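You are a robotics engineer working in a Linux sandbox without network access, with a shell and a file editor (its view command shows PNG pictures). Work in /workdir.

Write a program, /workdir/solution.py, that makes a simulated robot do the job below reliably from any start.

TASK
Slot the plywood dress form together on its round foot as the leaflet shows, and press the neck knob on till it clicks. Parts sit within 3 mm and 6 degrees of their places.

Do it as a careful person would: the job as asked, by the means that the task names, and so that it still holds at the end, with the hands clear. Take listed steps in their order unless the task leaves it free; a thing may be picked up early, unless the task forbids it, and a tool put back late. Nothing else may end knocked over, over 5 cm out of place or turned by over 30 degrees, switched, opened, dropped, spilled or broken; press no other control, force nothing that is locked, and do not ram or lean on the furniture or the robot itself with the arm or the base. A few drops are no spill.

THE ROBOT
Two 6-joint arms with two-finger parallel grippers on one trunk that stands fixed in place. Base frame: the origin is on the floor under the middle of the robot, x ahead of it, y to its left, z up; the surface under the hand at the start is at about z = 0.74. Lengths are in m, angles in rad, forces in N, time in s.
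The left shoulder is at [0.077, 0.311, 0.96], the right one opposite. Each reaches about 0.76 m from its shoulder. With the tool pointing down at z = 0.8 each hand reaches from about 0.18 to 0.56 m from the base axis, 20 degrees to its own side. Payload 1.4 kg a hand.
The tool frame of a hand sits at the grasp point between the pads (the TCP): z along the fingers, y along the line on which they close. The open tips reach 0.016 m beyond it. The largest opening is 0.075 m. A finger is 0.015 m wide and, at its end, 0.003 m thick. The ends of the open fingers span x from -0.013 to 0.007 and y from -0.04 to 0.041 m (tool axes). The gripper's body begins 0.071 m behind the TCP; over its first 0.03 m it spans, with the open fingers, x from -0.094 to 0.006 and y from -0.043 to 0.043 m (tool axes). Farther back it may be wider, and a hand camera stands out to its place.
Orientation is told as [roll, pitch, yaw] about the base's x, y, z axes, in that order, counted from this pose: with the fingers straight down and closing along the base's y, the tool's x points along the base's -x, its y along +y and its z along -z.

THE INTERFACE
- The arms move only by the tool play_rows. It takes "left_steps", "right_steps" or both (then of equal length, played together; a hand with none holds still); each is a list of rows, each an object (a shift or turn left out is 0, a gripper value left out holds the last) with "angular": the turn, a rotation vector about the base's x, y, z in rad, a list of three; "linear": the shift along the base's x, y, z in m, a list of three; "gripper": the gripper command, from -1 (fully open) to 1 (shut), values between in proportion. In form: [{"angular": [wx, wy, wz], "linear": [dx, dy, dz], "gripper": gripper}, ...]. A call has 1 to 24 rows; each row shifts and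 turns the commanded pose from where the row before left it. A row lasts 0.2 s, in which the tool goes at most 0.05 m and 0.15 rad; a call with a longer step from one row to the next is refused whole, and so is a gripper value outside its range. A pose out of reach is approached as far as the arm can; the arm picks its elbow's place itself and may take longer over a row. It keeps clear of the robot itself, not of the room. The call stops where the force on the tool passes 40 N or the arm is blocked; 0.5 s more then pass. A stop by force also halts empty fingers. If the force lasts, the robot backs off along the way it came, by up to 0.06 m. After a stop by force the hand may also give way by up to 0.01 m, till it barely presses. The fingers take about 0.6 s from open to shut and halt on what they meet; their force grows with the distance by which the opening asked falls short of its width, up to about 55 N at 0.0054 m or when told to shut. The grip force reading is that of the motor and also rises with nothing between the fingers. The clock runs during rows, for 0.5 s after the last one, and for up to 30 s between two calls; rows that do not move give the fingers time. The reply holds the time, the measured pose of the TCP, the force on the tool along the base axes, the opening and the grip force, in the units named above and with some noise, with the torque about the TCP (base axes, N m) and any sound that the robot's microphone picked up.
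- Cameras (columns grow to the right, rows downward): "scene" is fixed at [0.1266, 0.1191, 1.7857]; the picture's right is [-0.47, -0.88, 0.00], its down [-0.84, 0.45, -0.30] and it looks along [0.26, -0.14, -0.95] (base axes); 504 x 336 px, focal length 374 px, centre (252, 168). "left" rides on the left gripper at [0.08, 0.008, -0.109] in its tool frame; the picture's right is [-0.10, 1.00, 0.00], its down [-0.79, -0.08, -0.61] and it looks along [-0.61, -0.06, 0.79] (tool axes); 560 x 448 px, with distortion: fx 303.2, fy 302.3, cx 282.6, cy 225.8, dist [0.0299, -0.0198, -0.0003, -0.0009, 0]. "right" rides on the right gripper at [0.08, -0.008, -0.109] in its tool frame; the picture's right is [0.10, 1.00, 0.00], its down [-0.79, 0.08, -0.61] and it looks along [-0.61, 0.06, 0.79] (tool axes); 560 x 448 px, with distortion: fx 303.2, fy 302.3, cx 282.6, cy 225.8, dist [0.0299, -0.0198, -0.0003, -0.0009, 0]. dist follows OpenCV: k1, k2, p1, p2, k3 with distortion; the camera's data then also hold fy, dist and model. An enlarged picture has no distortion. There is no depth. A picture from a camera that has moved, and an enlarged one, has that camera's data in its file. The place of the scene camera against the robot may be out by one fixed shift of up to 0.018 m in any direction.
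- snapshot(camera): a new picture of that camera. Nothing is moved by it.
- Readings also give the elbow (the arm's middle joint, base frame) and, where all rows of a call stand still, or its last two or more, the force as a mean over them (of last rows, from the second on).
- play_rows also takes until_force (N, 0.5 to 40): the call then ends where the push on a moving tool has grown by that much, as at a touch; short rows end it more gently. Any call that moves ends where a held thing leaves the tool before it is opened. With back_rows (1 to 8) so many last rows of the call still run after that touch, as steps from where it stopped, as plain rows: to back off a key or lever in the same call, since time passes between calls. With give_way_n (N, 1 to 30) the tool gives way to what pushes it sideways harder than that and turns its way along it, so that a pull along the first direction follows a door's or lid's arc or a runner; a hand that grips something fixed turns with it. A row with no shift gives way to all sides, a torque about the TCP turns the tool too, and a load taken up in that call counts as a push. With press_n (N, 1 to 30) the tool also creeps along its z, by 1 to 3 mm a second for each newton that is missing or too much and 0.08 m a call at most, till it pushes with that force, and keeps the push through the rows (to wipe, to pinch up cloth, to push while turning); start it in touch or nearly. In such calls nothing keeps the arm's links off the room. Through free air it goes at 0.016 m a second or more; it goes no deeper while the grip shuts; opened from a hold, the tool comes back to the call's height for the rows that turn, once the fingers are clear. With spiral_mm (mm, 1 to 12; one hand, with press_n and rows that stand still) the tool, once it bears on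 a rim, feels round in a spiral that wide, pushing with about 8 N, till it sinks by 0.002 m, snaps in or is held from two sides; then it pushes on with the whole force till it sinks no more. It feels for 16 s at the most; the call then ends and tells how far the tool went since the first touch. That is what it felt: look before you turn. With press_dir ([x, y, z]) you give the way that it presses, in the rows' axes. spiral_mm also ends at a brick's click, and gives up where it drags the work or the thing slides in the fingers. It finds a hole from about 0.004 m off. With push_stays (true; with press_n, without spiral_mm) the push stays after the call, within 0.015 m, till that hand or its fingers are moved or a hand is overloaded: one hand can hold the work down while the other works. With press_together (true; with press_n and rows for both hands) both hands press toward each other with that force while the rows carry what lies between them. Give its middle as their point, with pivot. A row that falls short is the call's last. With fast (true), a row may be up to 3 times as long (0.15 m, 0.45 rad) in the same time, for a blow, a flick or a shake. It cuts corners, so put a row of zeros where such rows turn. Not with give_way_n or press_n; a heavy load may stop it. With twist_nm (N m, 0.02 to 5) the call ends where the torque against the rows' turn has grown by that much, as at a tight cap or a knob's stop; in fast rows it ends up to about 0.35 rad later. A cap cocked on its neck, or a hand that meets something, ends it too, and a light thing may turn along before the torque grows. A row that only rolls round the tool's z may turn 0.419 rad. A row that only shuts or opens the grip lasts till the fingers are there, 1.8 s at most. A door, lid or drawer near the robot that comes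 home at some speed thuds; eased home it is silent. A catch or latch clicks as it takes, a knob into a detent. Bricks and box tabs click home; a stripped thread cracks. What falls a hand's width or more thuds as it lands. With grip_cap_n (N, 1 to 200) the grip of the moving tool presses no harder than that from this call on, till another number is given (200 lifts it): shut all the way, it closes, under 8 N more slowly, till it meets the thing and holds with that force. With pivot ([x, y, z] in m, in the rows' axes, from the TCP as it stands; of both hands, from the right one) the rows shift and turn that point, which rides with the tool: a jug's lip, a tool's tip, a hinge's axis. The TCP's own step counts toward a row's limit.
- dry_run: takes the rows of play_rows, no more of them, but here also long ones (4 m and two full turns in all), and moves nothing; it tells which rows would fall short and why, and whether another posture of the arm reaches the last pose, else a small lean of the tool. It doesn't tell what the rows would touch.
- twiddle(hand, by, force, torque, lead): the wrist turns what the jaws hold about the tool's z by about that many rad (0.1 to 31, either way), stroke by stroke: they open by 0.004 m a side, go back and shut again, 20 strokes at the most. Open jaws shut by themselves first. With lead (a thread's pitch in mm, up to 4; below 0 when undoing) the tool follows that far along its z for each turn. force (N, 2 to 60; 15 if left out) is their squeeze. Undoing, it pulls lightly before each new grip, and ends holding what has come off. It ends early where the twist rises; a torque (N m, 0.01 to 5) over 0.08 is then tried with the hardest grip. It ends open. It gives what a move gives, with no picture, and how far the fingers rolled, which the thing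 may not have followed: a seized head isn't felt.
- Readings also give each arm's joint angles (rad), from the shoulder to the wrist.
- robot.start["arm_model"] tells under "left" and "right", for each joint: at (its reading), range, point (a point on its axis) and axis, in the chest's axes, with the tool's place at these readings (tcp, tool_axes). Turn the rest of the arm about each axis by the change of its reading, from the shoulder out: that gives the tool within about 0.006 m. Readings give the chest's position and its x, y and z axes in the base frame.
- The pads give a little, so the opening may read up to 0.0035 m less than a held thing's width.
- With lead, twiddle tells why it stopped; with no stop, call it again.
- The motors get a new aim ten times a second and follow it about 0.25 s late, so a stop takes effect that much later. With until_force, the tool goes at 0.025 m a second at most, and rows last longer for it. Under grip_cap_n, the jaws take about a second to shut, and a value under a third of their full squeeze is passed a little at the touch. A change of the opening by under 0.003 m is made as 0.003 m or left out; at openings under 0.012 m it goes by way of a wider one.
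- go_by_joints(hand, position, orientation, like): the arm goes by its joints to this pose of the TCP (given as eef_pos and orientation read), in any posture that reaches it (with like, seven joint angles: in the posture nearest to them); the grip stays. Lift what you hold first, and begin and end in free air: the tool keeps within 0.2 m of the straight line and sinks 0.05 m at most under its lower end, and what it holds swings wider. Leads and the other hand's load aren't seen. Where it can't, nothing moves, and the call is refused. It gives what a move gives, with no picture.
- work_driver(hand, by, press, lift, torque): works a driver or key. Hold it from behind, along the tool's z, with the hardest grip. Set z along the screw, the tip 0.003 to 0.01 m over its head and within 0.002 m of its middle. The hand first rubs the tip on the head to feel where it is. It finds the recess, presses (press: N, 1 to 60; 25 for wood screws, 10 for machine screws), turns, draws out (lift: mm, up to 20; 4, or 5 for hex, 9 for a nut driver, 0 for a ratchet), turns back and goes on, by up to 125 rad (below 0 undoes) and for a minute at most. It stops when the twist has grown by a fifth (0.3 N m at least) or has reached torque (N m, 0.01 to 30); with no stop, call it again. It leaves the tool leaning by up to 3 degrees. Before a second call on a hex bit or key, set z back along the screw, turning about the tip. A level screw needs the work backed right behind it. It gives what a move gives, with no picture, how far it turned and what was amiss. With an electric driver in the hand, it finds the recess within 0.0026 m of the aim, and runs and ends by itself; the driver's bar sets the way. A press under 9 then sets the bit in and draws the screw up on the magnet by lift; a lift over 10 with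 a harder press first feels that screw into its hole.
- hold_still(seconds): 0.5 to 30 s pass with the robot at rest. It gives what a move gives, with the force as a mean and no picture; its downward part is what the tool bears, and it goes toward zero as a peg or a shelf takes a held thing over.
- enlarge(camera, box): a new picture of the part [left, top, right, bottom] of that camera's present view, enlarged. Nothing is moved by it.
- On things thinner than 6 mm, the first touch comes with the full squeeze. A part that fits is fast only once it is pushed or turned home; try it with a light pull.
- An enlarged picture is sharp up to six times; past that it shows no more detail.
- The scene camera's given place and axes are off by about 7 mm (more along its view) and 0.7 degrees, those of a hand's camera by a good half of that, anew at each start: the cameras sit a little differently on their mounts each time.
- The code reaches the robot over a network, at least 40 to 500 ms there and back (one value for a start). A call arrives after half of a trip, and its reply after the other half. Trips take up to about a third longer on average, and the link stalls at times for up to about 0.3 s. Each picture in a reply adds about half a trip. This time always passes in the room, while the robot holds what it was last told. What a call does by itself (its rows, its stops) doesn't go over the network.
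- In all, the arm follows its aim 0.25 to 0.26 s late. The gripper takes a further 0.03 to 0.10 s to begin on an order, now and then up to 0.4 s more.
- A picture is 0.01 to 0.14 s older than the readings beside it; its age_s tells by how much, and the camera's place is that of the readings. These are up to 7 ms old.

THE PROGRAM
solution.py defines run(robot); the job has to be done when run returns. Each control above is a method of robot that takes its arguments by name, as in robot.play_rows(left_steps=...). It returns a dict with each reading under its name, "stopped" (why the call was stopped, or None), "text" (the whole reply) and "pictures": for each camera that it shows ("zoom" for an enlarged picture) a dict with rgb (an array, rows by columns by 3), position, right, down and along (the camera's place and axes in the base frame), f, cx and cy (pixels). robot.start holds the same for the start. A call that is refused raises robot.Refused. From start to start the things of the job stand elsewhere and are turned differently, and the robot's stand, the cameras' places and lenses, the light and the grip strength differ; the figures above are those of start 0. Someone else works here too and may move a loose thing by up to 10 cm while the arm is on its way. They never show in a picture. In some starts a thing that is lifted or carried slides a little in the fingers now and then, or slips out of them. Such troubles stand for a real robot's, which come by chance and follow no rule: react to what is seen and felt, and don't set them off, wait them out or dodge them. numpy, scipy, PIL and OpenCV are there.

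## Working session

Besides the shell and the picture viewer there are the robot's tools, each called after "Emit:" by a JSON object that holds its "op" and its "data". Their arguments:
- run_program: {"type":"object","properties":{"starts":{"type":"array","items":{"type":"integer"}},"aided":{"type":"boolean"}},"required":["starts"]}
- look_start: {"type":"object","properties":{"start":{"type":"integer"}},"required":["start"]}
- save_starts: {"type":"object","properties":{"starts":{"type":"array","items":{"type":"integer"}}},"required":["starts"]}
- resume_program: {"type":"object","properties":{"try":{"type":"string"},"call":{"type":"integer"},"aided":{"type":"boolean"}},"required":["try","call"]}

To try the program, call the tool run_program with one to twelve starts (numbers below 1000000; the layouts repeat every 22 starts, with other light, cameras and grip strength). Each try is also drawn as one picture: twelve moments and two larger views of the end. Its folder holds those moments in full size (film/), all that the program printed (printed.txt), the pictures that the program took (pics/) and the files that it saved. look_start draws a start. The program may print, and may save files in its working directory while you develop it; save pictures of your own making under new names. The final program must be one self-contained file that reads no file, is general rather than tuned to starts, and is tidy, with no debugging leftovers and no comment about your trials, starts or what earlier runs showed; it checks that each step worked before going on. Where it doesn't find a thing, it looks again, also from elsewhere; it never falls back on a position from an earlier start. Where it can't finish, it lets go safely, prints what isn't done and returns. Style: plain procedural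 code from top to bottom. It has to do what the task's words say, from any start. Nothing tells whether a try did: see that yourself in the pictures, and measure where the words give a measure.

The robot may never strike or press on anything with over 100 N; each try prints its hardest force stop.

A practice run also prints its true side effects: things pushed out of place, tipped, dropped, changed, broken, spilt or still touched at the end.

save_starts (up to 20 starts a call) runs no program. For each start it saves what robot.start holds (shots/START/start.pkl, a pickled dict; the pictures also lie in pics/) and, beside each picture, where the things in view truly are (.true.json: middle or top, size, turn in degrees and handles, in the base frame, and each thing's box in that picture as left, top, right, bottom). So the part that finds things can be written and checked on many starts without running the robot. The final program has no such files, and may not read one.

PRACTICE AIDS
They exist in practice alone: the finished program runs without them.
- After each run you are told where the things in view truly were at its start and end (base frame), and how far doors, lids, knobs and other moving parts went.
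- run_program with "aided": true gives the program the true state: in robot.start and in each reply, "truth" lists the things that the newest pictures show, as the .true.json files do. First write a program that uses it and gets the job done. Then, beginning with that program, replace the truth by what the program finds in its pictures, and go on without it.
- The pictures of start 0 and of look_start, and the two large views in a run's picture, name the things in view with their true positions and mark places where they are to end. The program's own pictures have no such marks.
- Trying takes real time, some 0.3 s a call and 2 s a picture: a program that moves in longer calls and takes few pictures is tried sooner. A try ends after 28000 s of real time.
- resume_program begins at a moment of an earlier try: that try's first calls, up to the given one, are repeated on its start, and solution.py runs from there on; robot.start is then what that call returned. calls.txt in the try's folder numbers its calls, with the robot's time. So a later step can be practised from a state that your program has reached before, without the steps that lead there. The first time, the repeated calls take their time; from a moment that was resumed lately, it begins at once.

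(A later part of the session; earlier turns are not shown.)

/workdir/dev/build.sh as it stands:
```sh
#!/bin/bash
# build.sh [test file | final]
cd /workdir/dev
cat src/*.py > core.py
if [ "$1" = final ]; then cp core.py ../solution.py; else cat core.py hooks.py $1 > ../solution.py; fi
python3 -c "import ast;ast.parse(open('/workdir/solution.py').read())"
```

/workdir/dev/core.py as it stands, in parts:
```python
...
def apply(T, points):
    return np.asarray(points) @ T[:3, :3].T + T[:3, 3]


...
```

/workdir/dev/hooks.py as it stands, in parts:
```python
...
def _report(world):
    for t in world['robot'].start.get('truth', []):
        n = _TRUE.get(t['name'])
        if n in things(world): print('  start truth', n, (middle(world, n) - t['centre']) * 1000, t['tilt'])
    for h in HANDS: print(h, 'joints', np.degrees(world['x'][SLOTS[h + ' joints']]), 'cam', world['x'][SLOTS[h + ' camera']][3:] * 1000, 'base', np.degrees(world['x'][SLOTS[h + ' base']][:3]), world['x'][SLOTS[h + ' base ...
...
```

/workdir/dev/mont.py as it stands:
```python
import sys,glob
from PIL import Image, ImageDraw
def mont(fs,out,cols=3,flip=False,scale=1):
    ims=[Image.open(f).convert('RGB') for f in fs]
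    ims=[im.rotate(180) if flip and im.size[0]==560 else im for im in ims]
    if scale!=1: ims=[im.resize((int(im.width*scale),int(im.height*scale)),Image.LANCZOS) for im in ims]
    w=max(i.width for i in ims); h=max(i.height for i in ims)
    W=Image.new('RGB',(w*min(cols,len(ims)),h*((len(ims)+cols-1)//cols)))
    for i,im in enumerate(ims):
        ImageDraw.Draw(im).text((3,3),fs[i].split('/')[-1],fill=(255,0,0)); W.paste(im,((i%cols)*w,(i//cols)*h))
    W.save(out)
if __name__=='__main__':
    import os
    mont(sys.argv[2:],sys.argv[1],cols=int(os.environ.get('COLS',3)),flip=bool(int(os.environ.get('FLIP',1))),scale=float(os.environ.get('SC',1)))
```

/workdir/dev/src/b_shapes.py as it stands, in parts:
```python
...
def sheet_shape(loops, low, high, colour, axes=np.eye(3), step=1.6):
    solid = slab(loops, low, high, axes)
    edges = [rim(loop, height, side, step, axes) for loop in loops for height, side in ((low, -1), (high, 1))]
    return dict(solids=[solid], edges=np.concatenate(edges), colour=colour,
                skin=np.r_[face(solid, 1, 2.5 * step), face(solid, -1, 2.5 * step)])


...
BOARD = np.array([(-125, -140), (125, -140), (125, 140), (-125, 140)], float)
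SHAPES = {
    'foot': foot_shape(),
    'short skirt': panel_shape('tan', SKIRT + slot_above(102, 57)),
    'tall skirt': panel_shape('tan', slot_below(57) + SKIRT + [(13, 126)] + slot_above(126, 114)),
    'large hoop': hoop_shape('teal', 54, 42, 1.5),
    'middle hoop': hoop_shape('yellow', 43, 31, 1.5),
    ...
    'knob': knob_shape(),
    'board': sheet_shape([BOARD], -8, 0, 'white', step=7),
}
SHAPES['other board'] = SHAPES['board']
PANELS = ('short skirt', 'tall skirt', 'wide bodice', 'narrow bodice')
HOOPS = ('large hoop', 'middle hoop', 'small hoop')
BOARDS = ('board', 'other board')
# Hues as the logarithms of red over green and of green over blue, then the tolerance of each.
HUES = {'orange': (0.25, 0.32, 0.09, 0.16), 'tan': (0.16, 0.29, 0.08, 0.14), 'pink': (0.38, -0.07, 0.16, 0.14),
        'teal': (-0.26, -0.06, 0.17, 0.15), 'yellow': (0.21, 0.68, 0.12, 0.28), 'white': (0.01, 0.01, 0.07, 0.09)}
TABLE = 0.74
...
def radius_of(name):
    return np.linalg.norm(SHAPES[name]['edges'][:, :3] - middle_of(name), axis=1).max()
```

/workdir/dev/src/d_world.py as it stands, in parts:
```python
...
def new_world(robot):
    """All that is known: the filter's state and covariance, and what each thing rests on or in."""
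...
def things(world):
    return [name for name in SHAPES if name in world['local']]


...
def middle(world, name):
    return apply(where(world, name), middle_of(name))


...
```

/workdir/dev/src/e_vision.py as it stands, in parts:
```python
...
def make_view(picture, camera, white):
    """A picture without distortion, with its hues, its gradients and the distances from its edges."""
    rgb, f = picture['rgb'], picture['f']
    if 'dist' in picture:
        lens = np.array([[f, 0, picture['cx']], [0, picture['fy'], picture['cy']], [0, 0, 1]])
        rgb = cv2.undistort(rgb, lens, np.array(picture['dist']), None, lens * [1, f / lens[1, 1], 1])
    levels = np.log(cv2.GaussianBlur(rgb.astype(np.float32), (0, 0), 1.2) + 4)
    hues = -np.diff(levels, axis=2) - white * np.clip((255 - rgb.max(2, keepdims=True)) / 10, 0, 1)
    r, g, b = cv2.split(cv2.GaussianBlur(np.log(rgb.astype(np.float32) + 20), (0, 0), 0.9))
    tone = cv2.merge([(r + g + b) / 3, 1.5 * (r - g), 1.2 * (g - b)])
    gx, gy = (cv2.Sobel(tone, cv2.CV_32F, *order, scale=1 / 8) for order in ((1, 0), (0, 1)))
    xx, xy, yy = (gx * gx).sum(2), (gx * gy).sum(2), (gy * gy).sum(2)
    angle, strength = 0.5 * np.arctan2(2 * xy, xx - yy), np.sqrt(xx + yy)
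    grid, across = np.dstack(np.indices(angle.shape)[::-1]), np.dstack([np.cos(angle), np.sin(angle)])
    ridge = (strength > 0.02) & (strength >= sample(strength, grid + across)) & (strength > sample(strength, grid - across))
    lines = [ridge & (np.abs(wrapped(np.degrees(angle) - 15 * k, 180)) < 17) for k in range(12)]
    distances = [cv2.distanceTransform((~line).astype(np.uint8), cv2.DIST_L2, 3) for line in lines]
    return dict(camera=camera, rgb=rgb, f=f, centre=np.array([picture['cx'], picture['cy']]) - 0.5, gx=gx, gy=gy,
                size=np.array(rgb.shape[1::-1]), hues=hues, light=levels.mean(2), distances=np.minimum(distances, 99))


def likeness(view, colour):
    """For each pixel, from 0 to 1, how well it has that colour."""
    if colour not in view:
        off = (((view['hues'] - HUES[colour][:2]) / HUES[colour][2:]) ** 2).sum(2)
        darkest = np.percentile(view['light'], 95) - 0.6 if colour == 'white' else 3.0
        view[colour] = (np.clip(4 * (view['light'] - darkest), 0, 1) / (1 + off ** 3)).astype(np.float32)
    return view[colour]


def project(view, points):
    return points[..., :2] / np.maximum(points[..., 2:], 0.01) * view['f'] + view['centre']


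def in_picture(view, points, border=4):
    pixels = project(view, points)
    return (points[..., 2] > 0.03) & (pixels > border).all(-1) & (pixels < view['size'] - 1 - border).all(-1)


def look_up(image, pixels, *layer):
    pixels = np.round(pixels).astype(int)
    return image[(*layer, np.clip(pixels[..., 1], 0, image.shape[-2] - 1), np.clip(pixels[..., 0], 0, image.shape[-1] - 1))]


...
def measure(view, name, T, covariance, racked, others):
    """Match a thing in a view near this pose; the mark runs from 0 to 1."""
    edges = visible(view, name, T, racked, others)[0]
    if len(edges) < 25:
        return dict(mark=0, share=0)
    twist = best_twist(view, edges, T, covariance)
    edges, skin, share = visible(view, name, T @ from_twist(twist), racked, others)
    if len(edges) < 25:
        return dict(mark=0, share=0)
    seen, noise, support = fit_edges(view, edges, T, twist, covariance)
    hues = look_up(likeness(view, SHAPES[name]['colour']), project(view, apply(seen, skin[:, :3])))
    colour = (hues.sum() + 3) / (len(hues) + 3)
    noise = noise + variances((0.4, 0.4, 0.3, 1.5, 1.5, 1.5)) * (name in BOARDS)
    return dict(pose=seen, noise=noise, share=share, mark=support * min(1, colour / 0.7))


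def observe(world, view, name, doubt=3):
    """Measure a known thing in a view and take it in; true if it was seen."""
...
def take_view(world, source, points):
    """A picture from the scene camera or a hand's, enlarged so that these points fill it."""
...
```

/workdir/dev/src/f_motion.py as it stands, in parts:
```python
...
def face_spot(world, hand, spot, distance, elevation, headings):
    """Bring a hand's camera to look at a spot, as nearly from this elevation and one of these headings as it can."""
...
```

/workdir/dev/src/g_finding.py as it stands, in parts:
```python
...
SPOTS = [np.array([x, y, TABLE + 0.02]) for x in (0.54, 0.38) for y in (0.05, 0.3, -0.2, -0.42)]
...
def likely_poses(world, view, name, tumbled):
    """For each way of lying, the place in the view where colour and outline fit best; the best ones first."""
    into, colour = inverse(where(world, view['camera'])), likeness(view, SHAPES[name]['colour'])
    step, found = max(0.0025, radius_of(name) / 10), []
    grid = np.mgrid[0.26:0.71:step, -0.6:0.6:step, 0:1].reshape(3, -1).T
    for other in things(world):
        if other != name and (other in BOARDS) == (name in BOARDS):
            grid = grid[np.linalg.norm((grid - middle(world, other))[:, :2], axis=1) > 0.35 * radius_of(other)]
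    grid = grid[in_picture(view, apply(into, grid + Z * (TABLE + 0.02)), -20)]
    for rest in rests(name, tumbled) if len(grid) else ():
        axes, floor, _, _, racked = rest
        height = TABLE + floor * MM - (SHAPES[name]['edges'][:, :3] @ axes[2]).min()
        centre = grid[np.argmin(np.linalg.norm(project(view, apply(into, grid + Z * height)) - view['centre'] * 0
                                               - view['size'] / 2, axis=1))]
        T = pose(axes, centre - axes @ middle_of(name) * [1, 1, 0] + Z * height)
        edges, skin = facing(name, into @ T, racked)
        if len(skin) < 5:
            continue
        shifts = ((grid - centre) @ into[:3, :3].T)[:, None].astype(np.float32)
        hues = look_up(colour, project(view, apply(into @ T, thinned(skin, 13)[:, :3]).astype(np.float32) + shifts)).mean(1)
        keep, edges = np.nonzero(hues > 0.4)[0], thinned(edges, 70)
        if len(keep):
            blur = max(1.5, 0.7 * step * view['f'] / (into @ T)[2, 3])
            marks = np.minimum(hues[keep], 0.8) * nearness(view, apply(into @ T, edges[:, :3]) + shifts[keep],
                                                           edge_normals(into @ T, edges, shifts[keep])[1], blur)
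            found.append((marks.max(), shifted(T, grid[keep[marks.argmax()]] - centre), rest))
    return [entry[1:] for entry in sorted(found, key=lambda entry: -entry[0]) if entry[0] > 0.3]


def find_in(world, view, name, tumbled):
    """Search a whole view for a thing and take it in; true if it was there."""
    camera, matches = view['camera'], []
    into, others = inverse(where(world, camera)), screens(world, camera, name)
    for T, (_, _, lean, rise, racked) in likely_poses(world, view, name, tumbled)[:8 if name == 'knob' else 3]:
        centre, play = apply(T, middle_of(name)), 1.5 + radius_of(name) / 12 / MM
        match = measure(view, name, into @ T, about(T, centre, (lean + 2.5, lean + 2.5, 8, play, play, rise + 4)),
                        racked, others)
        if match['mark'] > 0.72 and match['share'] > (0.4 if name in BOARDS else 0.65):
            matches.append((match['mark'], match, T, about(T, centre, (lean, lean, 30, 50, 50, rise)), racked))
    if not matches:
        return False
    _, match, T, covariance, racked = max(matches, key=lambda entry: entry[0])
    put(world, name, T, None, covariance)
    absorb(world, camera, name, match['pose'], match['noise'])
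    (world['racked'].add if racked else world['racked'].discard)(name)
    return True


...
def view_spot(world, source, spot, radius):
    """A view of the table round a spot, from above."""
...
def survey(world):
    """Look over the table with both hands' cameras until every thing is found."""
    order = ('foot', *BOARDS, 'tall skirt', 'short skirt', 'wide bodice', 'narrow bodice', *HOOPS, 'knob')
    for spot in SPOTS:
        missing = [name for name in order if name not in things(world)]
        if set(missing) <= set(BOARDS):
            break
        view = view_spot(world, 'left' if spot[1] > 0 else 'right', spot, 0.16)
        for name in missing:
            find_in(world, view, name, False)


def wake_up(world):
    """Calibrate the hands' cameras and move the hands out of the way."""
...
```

View /workdir/pics/a.png

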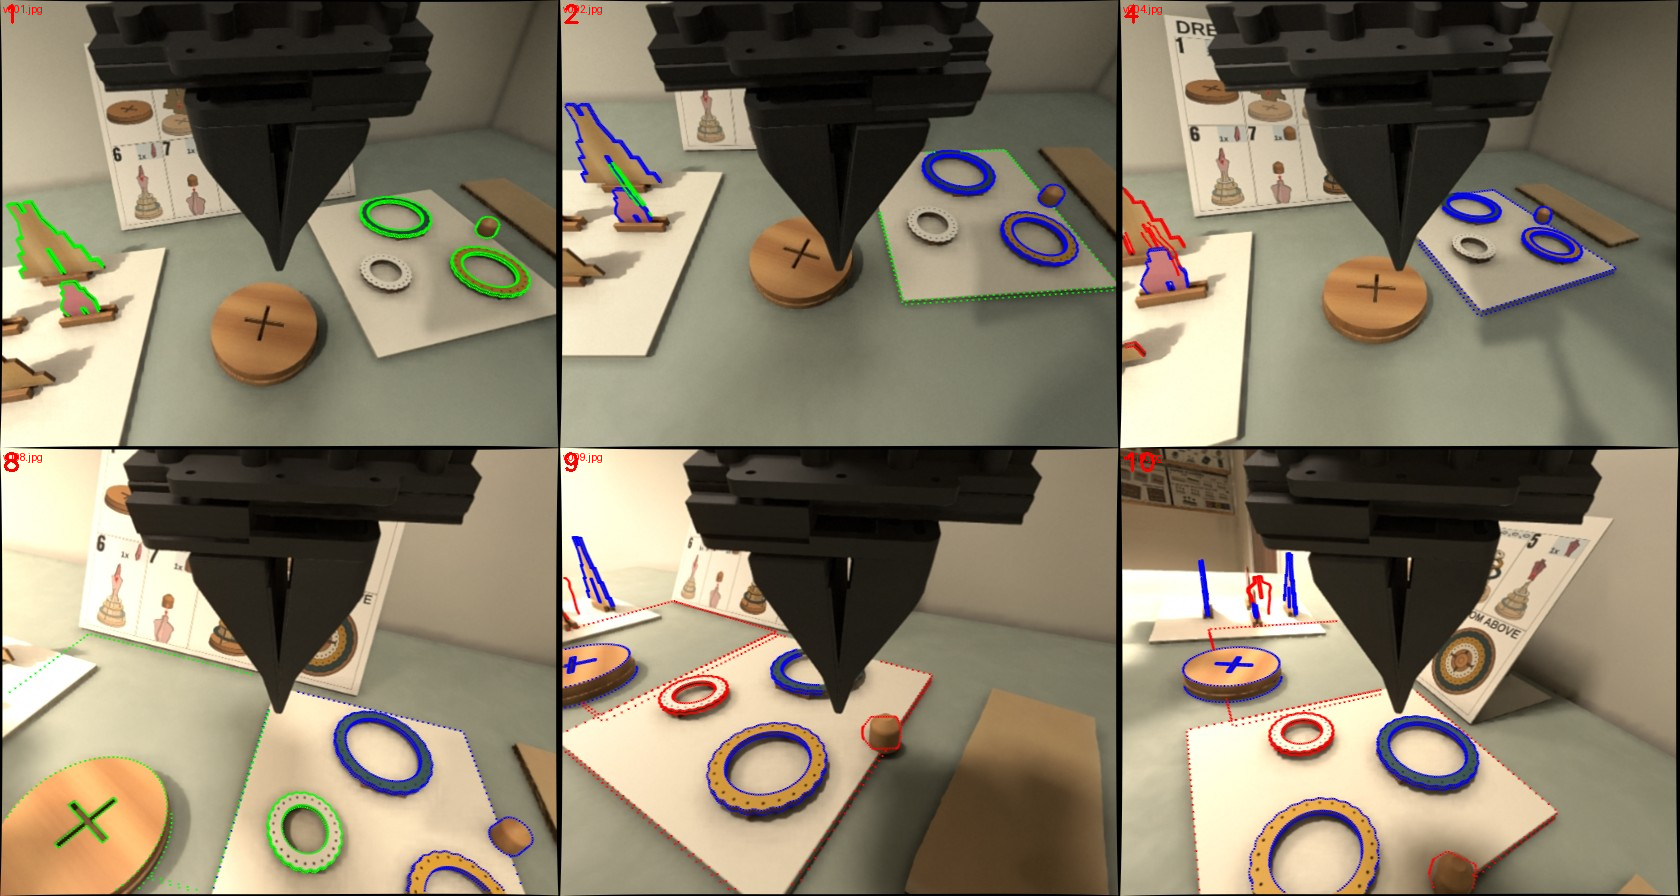

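```bash
cd /workdir/dev/src
python3 - <<'EOF'
s=open('e_vision.py').read()
s=s.replace('''        rgb = cv2.undistort(rgb, lens, np.array(picture['dist']), None, lens * [1, f / lens[1, 1], 1])
''','''        maps = cv2.initUndistortRectifyMap(lens, picture['dist'], None, lens * [1, f / lens[1, 1], 1],
                                           rgb.shape[1::-1], cv2.CV_32F)
        rgb = cv2.remap(rgb, *maps, cv2.INTER_CUBIC, borderMode=cv2.BORDER_REPLICATE)
''')
s=s.replace("95) - 0.6 if","95) - 0.9 if")
s=s.replace("return dict(pose=seen, noise=noise, share=share,","return dict(pose=seen, noise=noise, share=share, skin=len(skin),")
open('e_vision.py','w').write(s)
s=open('b_shapes.py').read()
s=s.replace("'white': (0.01, 0.01, 0.07, 0.09)","'white': (0.02, 0.02, 0.11, 0.12)")
s=s.replace("    'board': sheet_shape([BOARD], -8, 0, 'white', step=7),\n}\nSHAPES['other board'] = SHAPES['board']","    'panel board': sheet_shape([BOARD], -8, 0, 'white', step=7),\n}\nSHAPES['hoop board'] = SHAPES['panel board']")
s=s.replace("BOARDS = ('board', 'other board')","BOARDS = {'panel board': PANELS, 'hoop board': HOOPS}")
open('b_shapes.py','w').write(s)
s=open('g_finding.py').read()
s=s.replace('''    for other in things(world):
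        if other != name and (other in BOARDS) == (name in BOARDS):
            grid = grid[np.linalg.norm((grid - middle(world, other))[:, :2], axis=1) > 0.35 * radius_of(other)]
''','''    for other in things(world):
        distance = np.linalg.norm((grid - middle(world, other))[:, :2], axis=1)
        if other in BOARDS.get(name, ()):
            grid = grid[distance < 0.13]
        elif other != name and other not in BOARDS:
            grid = grid[distance > 0.4 * radius_of(other)]
''')
s=s.replace('''        centre = grid[np.argmin(np.linalg.norm(project(view, apply(into, grid + Z * height)) - view['centre'] * 0
                                               - view['size'] / 2, axis=1))]
''','''        centre = grid.mean(0)
''')
s=s.replace('''    grid = grid[in_picture(view, apply(into, grid + Z * (TABLE + 0.02)), -20)]
''','''    spots = apply(into, grid + Z * (TABLE + 0.014))
    reach = 2 * int(0.5 * radius_of(name) * view['f'] / np.median(np.abs(spots[:, 2]))) + 9
    grid = grid[in_picture(view, spots, -20) & (look_up(cv2.dilate(colour, np.ones((reach, reach))), project(view, spots)) > 0.6)]
''')
s=s.replace("if match['mark'] > 0.72 and match['share'] > (0.4 if name in BOARDS else 0.65):","if match['mark'] > 0.7 and match['share'] > (0.4 if name in BOARDS else 0.65) and match['skin'] > 10:")
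s=s.replace('''    order = ('foot', *BOARDS, 'tall skirt', 'short skirt', 'wide bodice', 'narrow bodice', *HOOPS, 'knob')
''','''    order = ('foot', 'tall skirt', 'short skirt', 'wide bodice', 'narrow bodice', *HOOPS, *BOARDS, 'knob')
''')
s=s.replace('''        for name in missing:
            find_in(world, view, name, False)''','''        for name in missing:
            if name not in BOARDS or len(set(BOARDS[name]) & set(things(world))) > 1:
                find_in(world, view, name, False)''')
open('g_finding.py','w').write(s)
EOF
cd ..; cat > t5.py <<'EOF'
def _test(robot):
    world = new_world(robot); wake_up(world)
    order = ('foot', 'tall skirt', 'short skirt', 'wide bodice', 'narrow bodice', *HOOPS, *BOARDS, 'knob')
    for hand, spot in (('left', SPOTS[0]), ('left', SPOTS[1]), ('right', SPOTS[0]), ('right', SPOTS[2]), ('right', np.array([0.40,-0.2,0.76]))):
        view = view_spot(world, hand, spot, 0.16)
        for name in order:
            if name not in things(world) and (name not in BOARDS or len(set(BOARDS[name]) & set(things(world))) > 1): find_in(world, view, name, False)
    K = np.array([t['centre'] for t in robot.start['truth'] if t['name'] == 'neck knob'] or [middle(world, 'knob')])[0]
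    if 'knob' in things(world): K = middle(world, 'knob')
    for up, hd in ((50, 0), (30, 60)):
        face_spot(world, 'right', K, 0.21, up, [hd])
        view = take_view(world, 'right', K + 0.035 * np.r_[np.eye(3), -np.eye(3)])
        if 'knob' in things(world): observe(world, view, 'knob')
    _report(world)
EOF
./build.sh t5.py
```

```text
(no output)
```

Emit:
{"op": "run_program", "data": {"starts": [0,1], "aided": true}}

```text
start 0: the program ran to its end; ended at 55 s after 19 calls; force stops 0; side effects: none; picture: runs/008_start0/film.png
truly, at the start (base frame, m): weighted round foot middle [0.468, 0.033, 0.751], turned 66.0 degrees; short skirt panel middle [0.46, 0.295, 0.799], turned -95.0 degrees; tall skirt panel middle [0.615, 0.282, 0.811], turned -95.0 degrees; wide bodice panel middle [0.544, 0.338, 0.792], turned -95.0 degrees; narrow bodice panel middle [0.536, 0.237, 0.78], turned -95.0 degrees; large hoop middle [0.615, -0.211, 0.758], turned -91.0 degrees; middle hoop middle [0.474, -0.261, 0.758], turned -91.0 degrees; small hoop middle [0.505, -0.134, 0.758], turned -91.0 degrees; neck knob middle [0.547, -0.323, 0.761], turned -170.0 degrees; cardboard base middle [0.566, -0.428, 0.745], turned 91.0 degrees; dress panel board middle [0.52, 0.29, 0.75], turned -95.0 degrees; dress hoop board middle [0.545, -0.2, 0.748], turned -91.0 degrees
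truly, at the end (base frame, m): weighted round foot middle [0.468, 0.033, 0.751], turned 66.0 degrees; short skirt panel middle [0.46, 0.295, 0.799], turned -95.0 degrees; tall skirt panel middle [0.615, 0.282, 0.811], turned -95.0 degrees; wide bodice panel middle [0.544, 0.338, 0.792], turned -95.0 degrees; narrow bodice panel middle [0.536, 0.237, 0.78], turned -95.0 degrees; large hoop middle [0.615, -0.211, 0.758], turned -91.0 degrees; middle hoop middle [0.474, -0.261, 0.758], turned -91.0 degrees; small hoop middle [0.505, -0.134, 0.758], turned -91.0 degrees; neck knob middle [0.547, -0.323, 0.761], turned -170.0 degrees; cardboard base middle [0.566, -0.428, 0.745], turned 91.0 degrees; dress hoop board middle [0.545, -0.2, 0.748], turned -91.0 degrees; dress panel board middle [0.52, 0.29, 0.75], turned -95.0 degrees
ght 29 rows [131.21 436.76 -33.38]  at [422.9  15.8 959.6] F [-2.6, -3.1, -2.0] open 0.0751  
-- view 3 right f=568 call 10 t=14
   saw  narrow bodice d1 mark 0.98 share 0.64 off [ 0.62 -2.05  3.62] [30.98  0.82  6.1 ]
   saw  panel board d1 mark 0.77 share 0.30 off [ 0.03 -0.86 -1.16] [ 0.14 -1.66  0.67]
   no foot [(0.3, 0.94), (0.3, 0.94)] 0.2s
   play right 15 rows [   0.69 -219.93   -2.38]  at [ 423.  -202.1  955.8] F [5.1, 1.6, 1.5] open 0.0751  
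-- view 4 right f=566 call 12 t=17
   FOUND large hoop [(0.85, 0.98)] 0.1s [ 607.35 -224.46  758.01] 0
   FOUND small hoop [(0.8, 1.0)] 0.2s [ 500.09 -145.56  758.06] 0
   FOUND hoop board [(0.94, 0.65), (0.35, 0.78), (0.87, 0.63)] 0.3s [ 537.64 -211.77  743.97] 0
   no knob [(0.62, 1.0), (0.41, 1.0), (0.67, 1.0)] 0.3s
   play right 11 rows [-140.34   -0.33    1.79]  at [ 283.4 -204.3  957.8] F [1.7, 0.6, 1.3] open 0.0751  
-- view 5 right f=566 call 14 t=20
   saw  large hoop d1 mark 0.81 share 0.49 off [-0.07  0.04 -0.4 ] [-0.16 -0.12  0.93]
   saw  small hoop d1 mark 0.82 share 1.00 off [-0.03 -0.3   0.25] [-0.03 -0.05 -0.19]
   saw  hoop board d1 mark 0.94 share 0.68 off [-0.12  0.16  0.09] [ 0.03 -0.15 -0.08]
   no middle hoop [(0.68, 0.9)] 0.1s
   FOUND knob [(0.74, 1.0), (0.76, 1.0), (0.51, 1.0), (0.72, 1.0), (0.74, 1.0), (0.33, 1.0)] 0.7s [ 536.32 -335.92  755.15] 91
   play right 20 rows [ 236.26 -115.93 -118.98]  at [ 517.8 -319.1  839.8] F [-3.8, 0.8, 0.4] open 0.0751  
-- view 6 right f=1361 call 16 t=23
   MISS knob d3 mark 0.30 share 1.00 off [-7.92 -7.16 -2.97] [ 1.34 -2.95  2.98]
   play right 14 rows [ -3.32 -52.98 -13.49]  at [ 517.5 -373.7  828.1] F [-0.2, 0.7, -0.7] open 0.0751  
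   play right 1 rows [-2.85  1.48 -2.38]  at [ 513.5 -371.9  823.7] F [2.7, 0.6, 0.9] open 0.0751  
-- view 7 right f=1361 call 19 t=25
   MISS knob d3 mark 0.25 share 1.00 off [ 4.   -1.68  1.32] [ 5.5   2.63 -1.72]
  start truth short skirt [ 3.22 -5.99  0.03] 0
  start truth tall skirt [  2.43 -10.32   0.09] 0
  start truth wide bodice [ 4.63 -8.04 -0.06] 0
  start truth narrow bodice [ 0.66 -8.04 -0.01] 0
  start truth large hoop [ -8.77 -14.07   0.01] 0
  start truth small hoop [ -5.78 -11.86   0.11] 0
  start truth knob [-10.68 -12.92  -5.85] 0
left joints [-0.19 -0.09 -0.08 -0.96 -2.82  1.49] cam [0.03 5.52 2.36] base [-0.18 -0.15  0.06] [-0.08  0.64  0.28]
right joints [-0.25  0.01  0.11  1.7   1.77 -0.13] cam [0.59 1.53 3.06] base [-0.05 -0.11 -0.08] [-0.32 -1.    0.49]
views 7 calls 19 real 25 sim 53.5

start 1: the program ran to its end; ended at 48 s after 20 calls; force stops 0; side effects: none; picture: runs/008_start1/film.png
truly, at the start (base frame, m): weighted round foot middle [0.498, 0.056, 0.751], turned 1.0 degrees; short skirt panel middle [0.47, 0.281, 0.799], turned -93.0 degrees; tall skirt panel middle [0.625, 0.272, 0.811], turned -93.0 degrees; wide bodice panel middle [0.553, 0.327, 0.792], turned -93.0 degrees; narrow bodice panel middle [0.547, 0.225, 0.78], turned -93.0 degrees; large hoop middle [0.6, -0.214, 0.758], turned -91.0 degrees; middle hoop middle [0.459, -0.264, 0.758], turned -91.0 degrees; small hoop middle [0.491, -0.137, 0.758], turned -91.0 degrees; neck knob middle [0.564, -0.043, 0.753], turned 168.0 degrees; dress hoop board middle [0.53, -0.203, 0.748], turned -91.0 degrees; dress panel board middle [0.53, 0.278, 0.75], turned -93.0 degrees
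truly, at the end (base frame, m): weighted round foot middle [0.498, 0.056, 0.751], turned 1.0 degrees; short skirt panel middle [0.47, 0.281, 0.799], turned -93.0 degrees; tall skirt panel middle [0.625, 0.272, 0.811], turned -93.0 degrees; wide bodice panel middle [0.553, 0.327, 0.792], turned -93.0 degrees; narrow bodice panel middle [0.547, 0.225, 0.78], turned -93.0 degrees; large hoop middle [0.6, -0.214, 0.758], turned -91.0 degrees; middle hoop middle [0.459, -0.264, 0.758], turned -91.0 degrees; small hoop middle [0.491, -0.137, 0.758], turned -91.0 degrees; neck knob middle [0.564, -0.043, 0.753], turned 168.0 degrees; dress hoop board middle [0.53, -0.203, 0.748], turned -91.0 degrees; dress panel board middle [0.53, 0.278, 0.75], turned -93.0 degrees; dress form leaflet middle [0.804, 0.034, 0.873], turned -90.0 degrees; cardboard base middle [0.507, -0.444, 0.745], turned 97.0 degrees

   play right 29 rows [130.5  436.11 -33.09]  at [421.5  14.3 960.1] F [-4.1, -4.6, -3.2] open 0.0749  
-- view 3 right f=579 call 11 t=12
   saw  narrow bodice d1 mark 0.88 share 0.67 off [-1.48  1.36  0.82] [-5.59 -7.16 -4.15]
   saw  knob d1 mark 0.88 share 1.00 off [ 2.15 -1.1   0.81] [2.18 1.86 4.38]
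   saw  panel board d1 mark 0.67 share 0.32 off [ 1.18 -0.95 -0.46] [ 0.53  2.12 -0.22]
   no foot [(0.68, 1.0), (0.68, 1.0), (0.67, 1.0)] 0.2s
   play right 15 rows [  -0.39 -230.45   -5.18]  at [ 422.9 -214.6  952.9] F [2.5, 1.6, 1.2] open 0.0749  
-- view 4 right f=566 call 13 t=15
   saw  knob d1 mark 0.94 share 1.00 off [0.12 0.59 0.75] [ 6.05 -1.91  3.08]
   FOUND large hoop [(0.71, 1.0)] 0.1s [ 596.52 -210.48  758.11] 0
   FOUND middle hoop [(0.76, 1.0)] 0.1s [ 455.85 -260.47  758.04] 0
   FOUND small hoop [(0.76, 1.0)] 0.2s [ 486.9  -133.77  758.23] 0
   FOUND hoop board [(0.47, 0.72), (0.97, 0.6), (0.99, 0.6)] 0.2s [ 526.31 -199.01  743.99] 0
   play right 11 rows [-140.63   -1.82    3.06]  at [ 281.2 -216.9  958. ] F [1.3, 0.6, 0.3] open 0.0749  
-- view 5 right f=572 call 15 t=17
   saw  large hoop d1 mark 0.71 share 0.51 off [ 0.02  0.03 -0.19] [0.55 0.01 0.3 ]
   saw  middle hoop d1 mark 0.75 share 0.98 off [ 0.26 -0.04  0.41] [ 0.35 -0.41 -0.53]
   saw  small hoop d1 mark 0.72 share 1.00 off [-0.07 -0.35  0.12] [ 0.2   0.06 -0.3 ]
   saw  hoop board d1 mark 1.00 share 0.69 off [-0.13  0.08 -0.  ] [-0.06 -0.06  0.11]
   play right 25 rows [ 246.28  188.03 -129.63]  at [525.7 -29.6 828.5] F [-3.9, -2.8, -0.2] open 0.0749  
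-- view 6 right f=1359 call 18 t=20
   saw  knob d3 mark 0.95 share 1.00 off [1.   0.18 4.42] [-3.83  4.76 -0.25]
   play right 14 rows [  9.04 -47.4   -9.43]  at [534.7 -77.1 814.8] F [3.5, 1.5, -0.7] open 0.0749  
-- view 7 right f=1359 call 20 t=21
   saw  knob d3 mark 0.87 share 1.00 off [ 1.31 -0.44  0.66] [-0.05 -0.87  0.3 ]
  start truth short skirt [-4.14  8.07  0.16] 0
  start truth wide bodice [-3.79  8.28 -0.13] 0
  start truth narrow bodice [-3.79  8.39  0.01] 0
  start truth large hoop [-4.62  4.69 -0.04] 0
  start truth middle hoop [-4.08  3.77 -0.02] 0
  start truth small hoop [-5.14  3.72  0.24] 0
  start truth knob [-3.54  6.02 -1.02] 138
left joints [ 0.29 -0.05  0.09  0.64  3.06 -2.1 ] cam [ 3.04 -1.83  2.72] base [ 0.31 -0.61 -0.09] [-1.26 -1.32 -0.93]
right joints [-0.37  0.07 -0.01  0.95 -2.56  0.27] cam [-0.14 -2.84  1.23] base [-0.17 -0.48 -0.11] [ 1.37 -0.9   0.08]
views 7 calls 20 real 21 sim 47.5
```

```bash
cd /workdir; ls runs/008_start0; head -30 runs/008_start0/printed.txt; head -22 runs/008_start1/printed.txt; R=runs/008_start; FLIP=0 python3 dev/mont.py pics/a.png ${R}0/v001.jpg ${R}0/v002.jpg ${R}0/v004.jpg ${R}0/v006.jpg ${R}1/v001.jpg ${R}1/v002.jpg ${R}1/v004.jpg ${R}1/v006.jpg ${R}1/v007.jpg
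```

```text
calls.txt
film
film.png
pics
printed.txt
solution.py
v001.jpg
v002.jpg
v003.jpg
v004.jpg
v005.jpg
v006.jpg
v007.jpg
w001.pkl
w002.pkl
w003.pkl
w004.pkl
w005.pkl
w006.pkl
w007.pkl
wend.pkl
   play left 6 rows [ 29.6  -42.64   3.84]  at [291.5 422.3 992.6] F [0.8, 1.0, 1.1] open 0.0751  
   play right 6 rows [30.3  42.44 30.44]  at [ 291.  -421.5  991.9] F [0.7, -1.5, 0.6] open 0.0751  
   play left 26 rows [ 128.5  -360.06  -35.01]  at [418.8  61.1 958.1] F [-1.6, 1.7, -0.5] open 0.0751  
-- view 1 left f=566 call 5 t=4
   no foot [(0.5, 0.95), (0.31, 0.95), (0.5, 0.95)] 0.2s
   no small hoop [(0.39, 0.7)] 0.2s
   play left 14 rows [  0.69 230.47  -2.05]  at [421.4 290.9 954.1] F [0.6, -0.3, -1.3] open 0.0751  
-- view 2 left f=563 call 7 t=7
   no foot [(0.18, 1.0), (0.13, 1.0), (0.07, 1.0)] 0.2s
   FOUND tall skirt [(0.84, 0.81), (0.84, 0.79), (0.84, 0.79)] 0.3s [618.64 269.48 811.  ] 1
   FOUND short skirt [(0.91, 1.0), (0.91, 1.0), (0.84, 1.0)] 0.3s [463.01 287.66 798.96] 0
   FOUND wide bodice [(0.92, 0.96), (0.92, 0.96), (0.92, 0.95)] 0.2s [548.68 327.41 791.95] 0
   FOUND narrow bodice [(0.87, 1.0), (0.88, 1.0), (0.88, 1.0)] 0.3s [535.28 226.39 779.97] 0
   FOUND panel board [(0.34, 0.7), (0.99, 0.41), (1.0, 0.41)] 0.2s [522.48 279.49 743.97] 0
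   no knob [(0.0, 0.0), (0.0, 0.0), (0.0, 0.0), (0.0, 0.0), (0.0, 0.0), (0.0, 0.0), (0.0, 0.0), (0.12, 0.51)] 1.5s
   play right 29 rows [131.21 436.76 -33.38]  at [422.9  15.8 959.6] F [-2.6, -3.1, -2.0] open 0.0751  
-- view 3 right f=568 call 10 t=14
   saw  narrow bodice d1 mark 0.98 share 0.64 off [ 0.62 -2.05  3.62] [30.98  0.82  6.1 ]
   saw  panel board d1 mark 0.77 share 0.30 off [ 0.03 -0.86 -1.16] [ 0.14 -1.66  0.67]
   no foot [(0.3, 0.94), (0.3, 0.94)] 0.2s
   play right 15 rows [   0.69 -219.93   -2.38]  at [ 423.  -202.1  955.8] F [5.1, 1.6, 1.5] open 0.0751  
-- view 4 right f=566 call 12 t=17
   FOUND large hoop [(0.85, 0.98)] 0.1s [ 607.35 -224.46  758.01] 0
   FOUND small hoop [(0.8, 1.0)] 0.2s [ 500.09 -145.56  758.06] 0
   FOUND hoop board [(0.94, 0.65), (0.35, 0.78), (0.87, 0.63)] 0.3s [ 537.64 -211.77  743.97] 0
   no knob [(0.62, 1.0), (0.41, 1.0), (0.67, 1.0)] 0.3s
   play right 11 rows [-140.34   -0.33    1.79]  at [ 283.4 -204.3  957.8] F [1.7, 0.6, 1.3] open 0.0751  
-- view 5 right f=566 call 14 t=20
   saw  large hoop d1 mark 0.81 share 0.49 off [-0.07  0.04 -0.4 ] [-0.16 -0.12  0.93]
   saw  small hoop d1 mark 0.82 share 1.00 off [-0.03 -0.3   0.25] [-0.03 -0.05 -0.19]
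   play left 6 rows [ 42.9  -61.84  29.84]  at [291.3 420.7 990.4] F [1.5, 1.4, 0.6] open 0.0749  
   play right 26 rows [ -29.2  -330.66   29.64]  at [ 291.9 -420.3  991.8] F [1.8, -0.8, 0.6] open 0.0749  
   play left 26 rows [ 128.3  -358.46  -32.65]  at [419.   63.3 960.4] F [-3.0, 2.9, -1.6] open 0.0749  
-- view 1 left f=567 call 6 t=5
   no foot [(0.37, 1.0), (0.37, 1.0)] 0.2s
   no small hoop [(0.29, 1.0)] 0.2s
   FOUND knob [(0.87, 1.0), (0.86, 1.0), (0.88, 1.0), (0.87, 1.0), (0.35, 1.0), (0.38, 1.0), (0.69, 1.0), (0.83, 1.0)] 0.8s [560.56 -51.9  757.67] 140
   play left 13 rows [ -1.41 226.85  -4.84]  at [417.9 288.9 953.6] F [4.1, -0.8, 1.2] open 0.0749  
-- view 2 left f=567 call 8 t=8
   no foot [(0.21, 1.0), (0.1, 0.93), (0.16, 0.67)] 0.2s
   no tall skirt [(0.5, 1.0), (0.46, 1.0), (0.43, 1.0)] 0.3s
   FOUND short skirt [(0.89, 1.0), (0.89, 1.0), (0.82, 1.0)] 0.3s [470.69 289.8  798.99] 1
   FOUND wide bodice [(0.89, 1.0), (0.89, 1.0), (0.89, 1.0)] 0.2s [553.47 339.33 791.89] 0
   FOUND narrow bodice [(0.81, 1.0), (0.8, 1.0), (0.8, 1.0)] 0.3s [552.25 236.83 779.97] 1
   FOUND panel board [(0.84, 0.39), (0.82, 0.41), (0.36, 0.73)] 0.2s [498.71 291.5  744.02] 0
   play right 29 rows [130.5  436.11 -33.09]  at [421.5  14.3 960.1] F [-4.1, -4.6, -3.2] open 0.0749  
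-- view 3 right f=579 call 11 t=12
   saw  narrow bodice d1 mark 0.88 share 0.67 off [-1.48  1.36  0.82] [-5.59 -7.16 -4.15]
   saw  knob d1 mark 0.88 share 1.00 off [ 2.15 -1.1   0.81] [2.18 1.86 4.38]
   saw  panel board d1 mark 0.67 share 0.32 off [ 1.18 -0.95 -0.46] [ 0.53  2.12 -0.22]
   no foot [(0.68, 1.0), (0.68, 1.0), (0.67, 1.0)] 0.2s
   play right 15 rows [  -0.39 -230.45   -5.18]  at [ 422.9 -214.6  952.9] F [2.5, 1.6, 1.2] open 0.0749  
```

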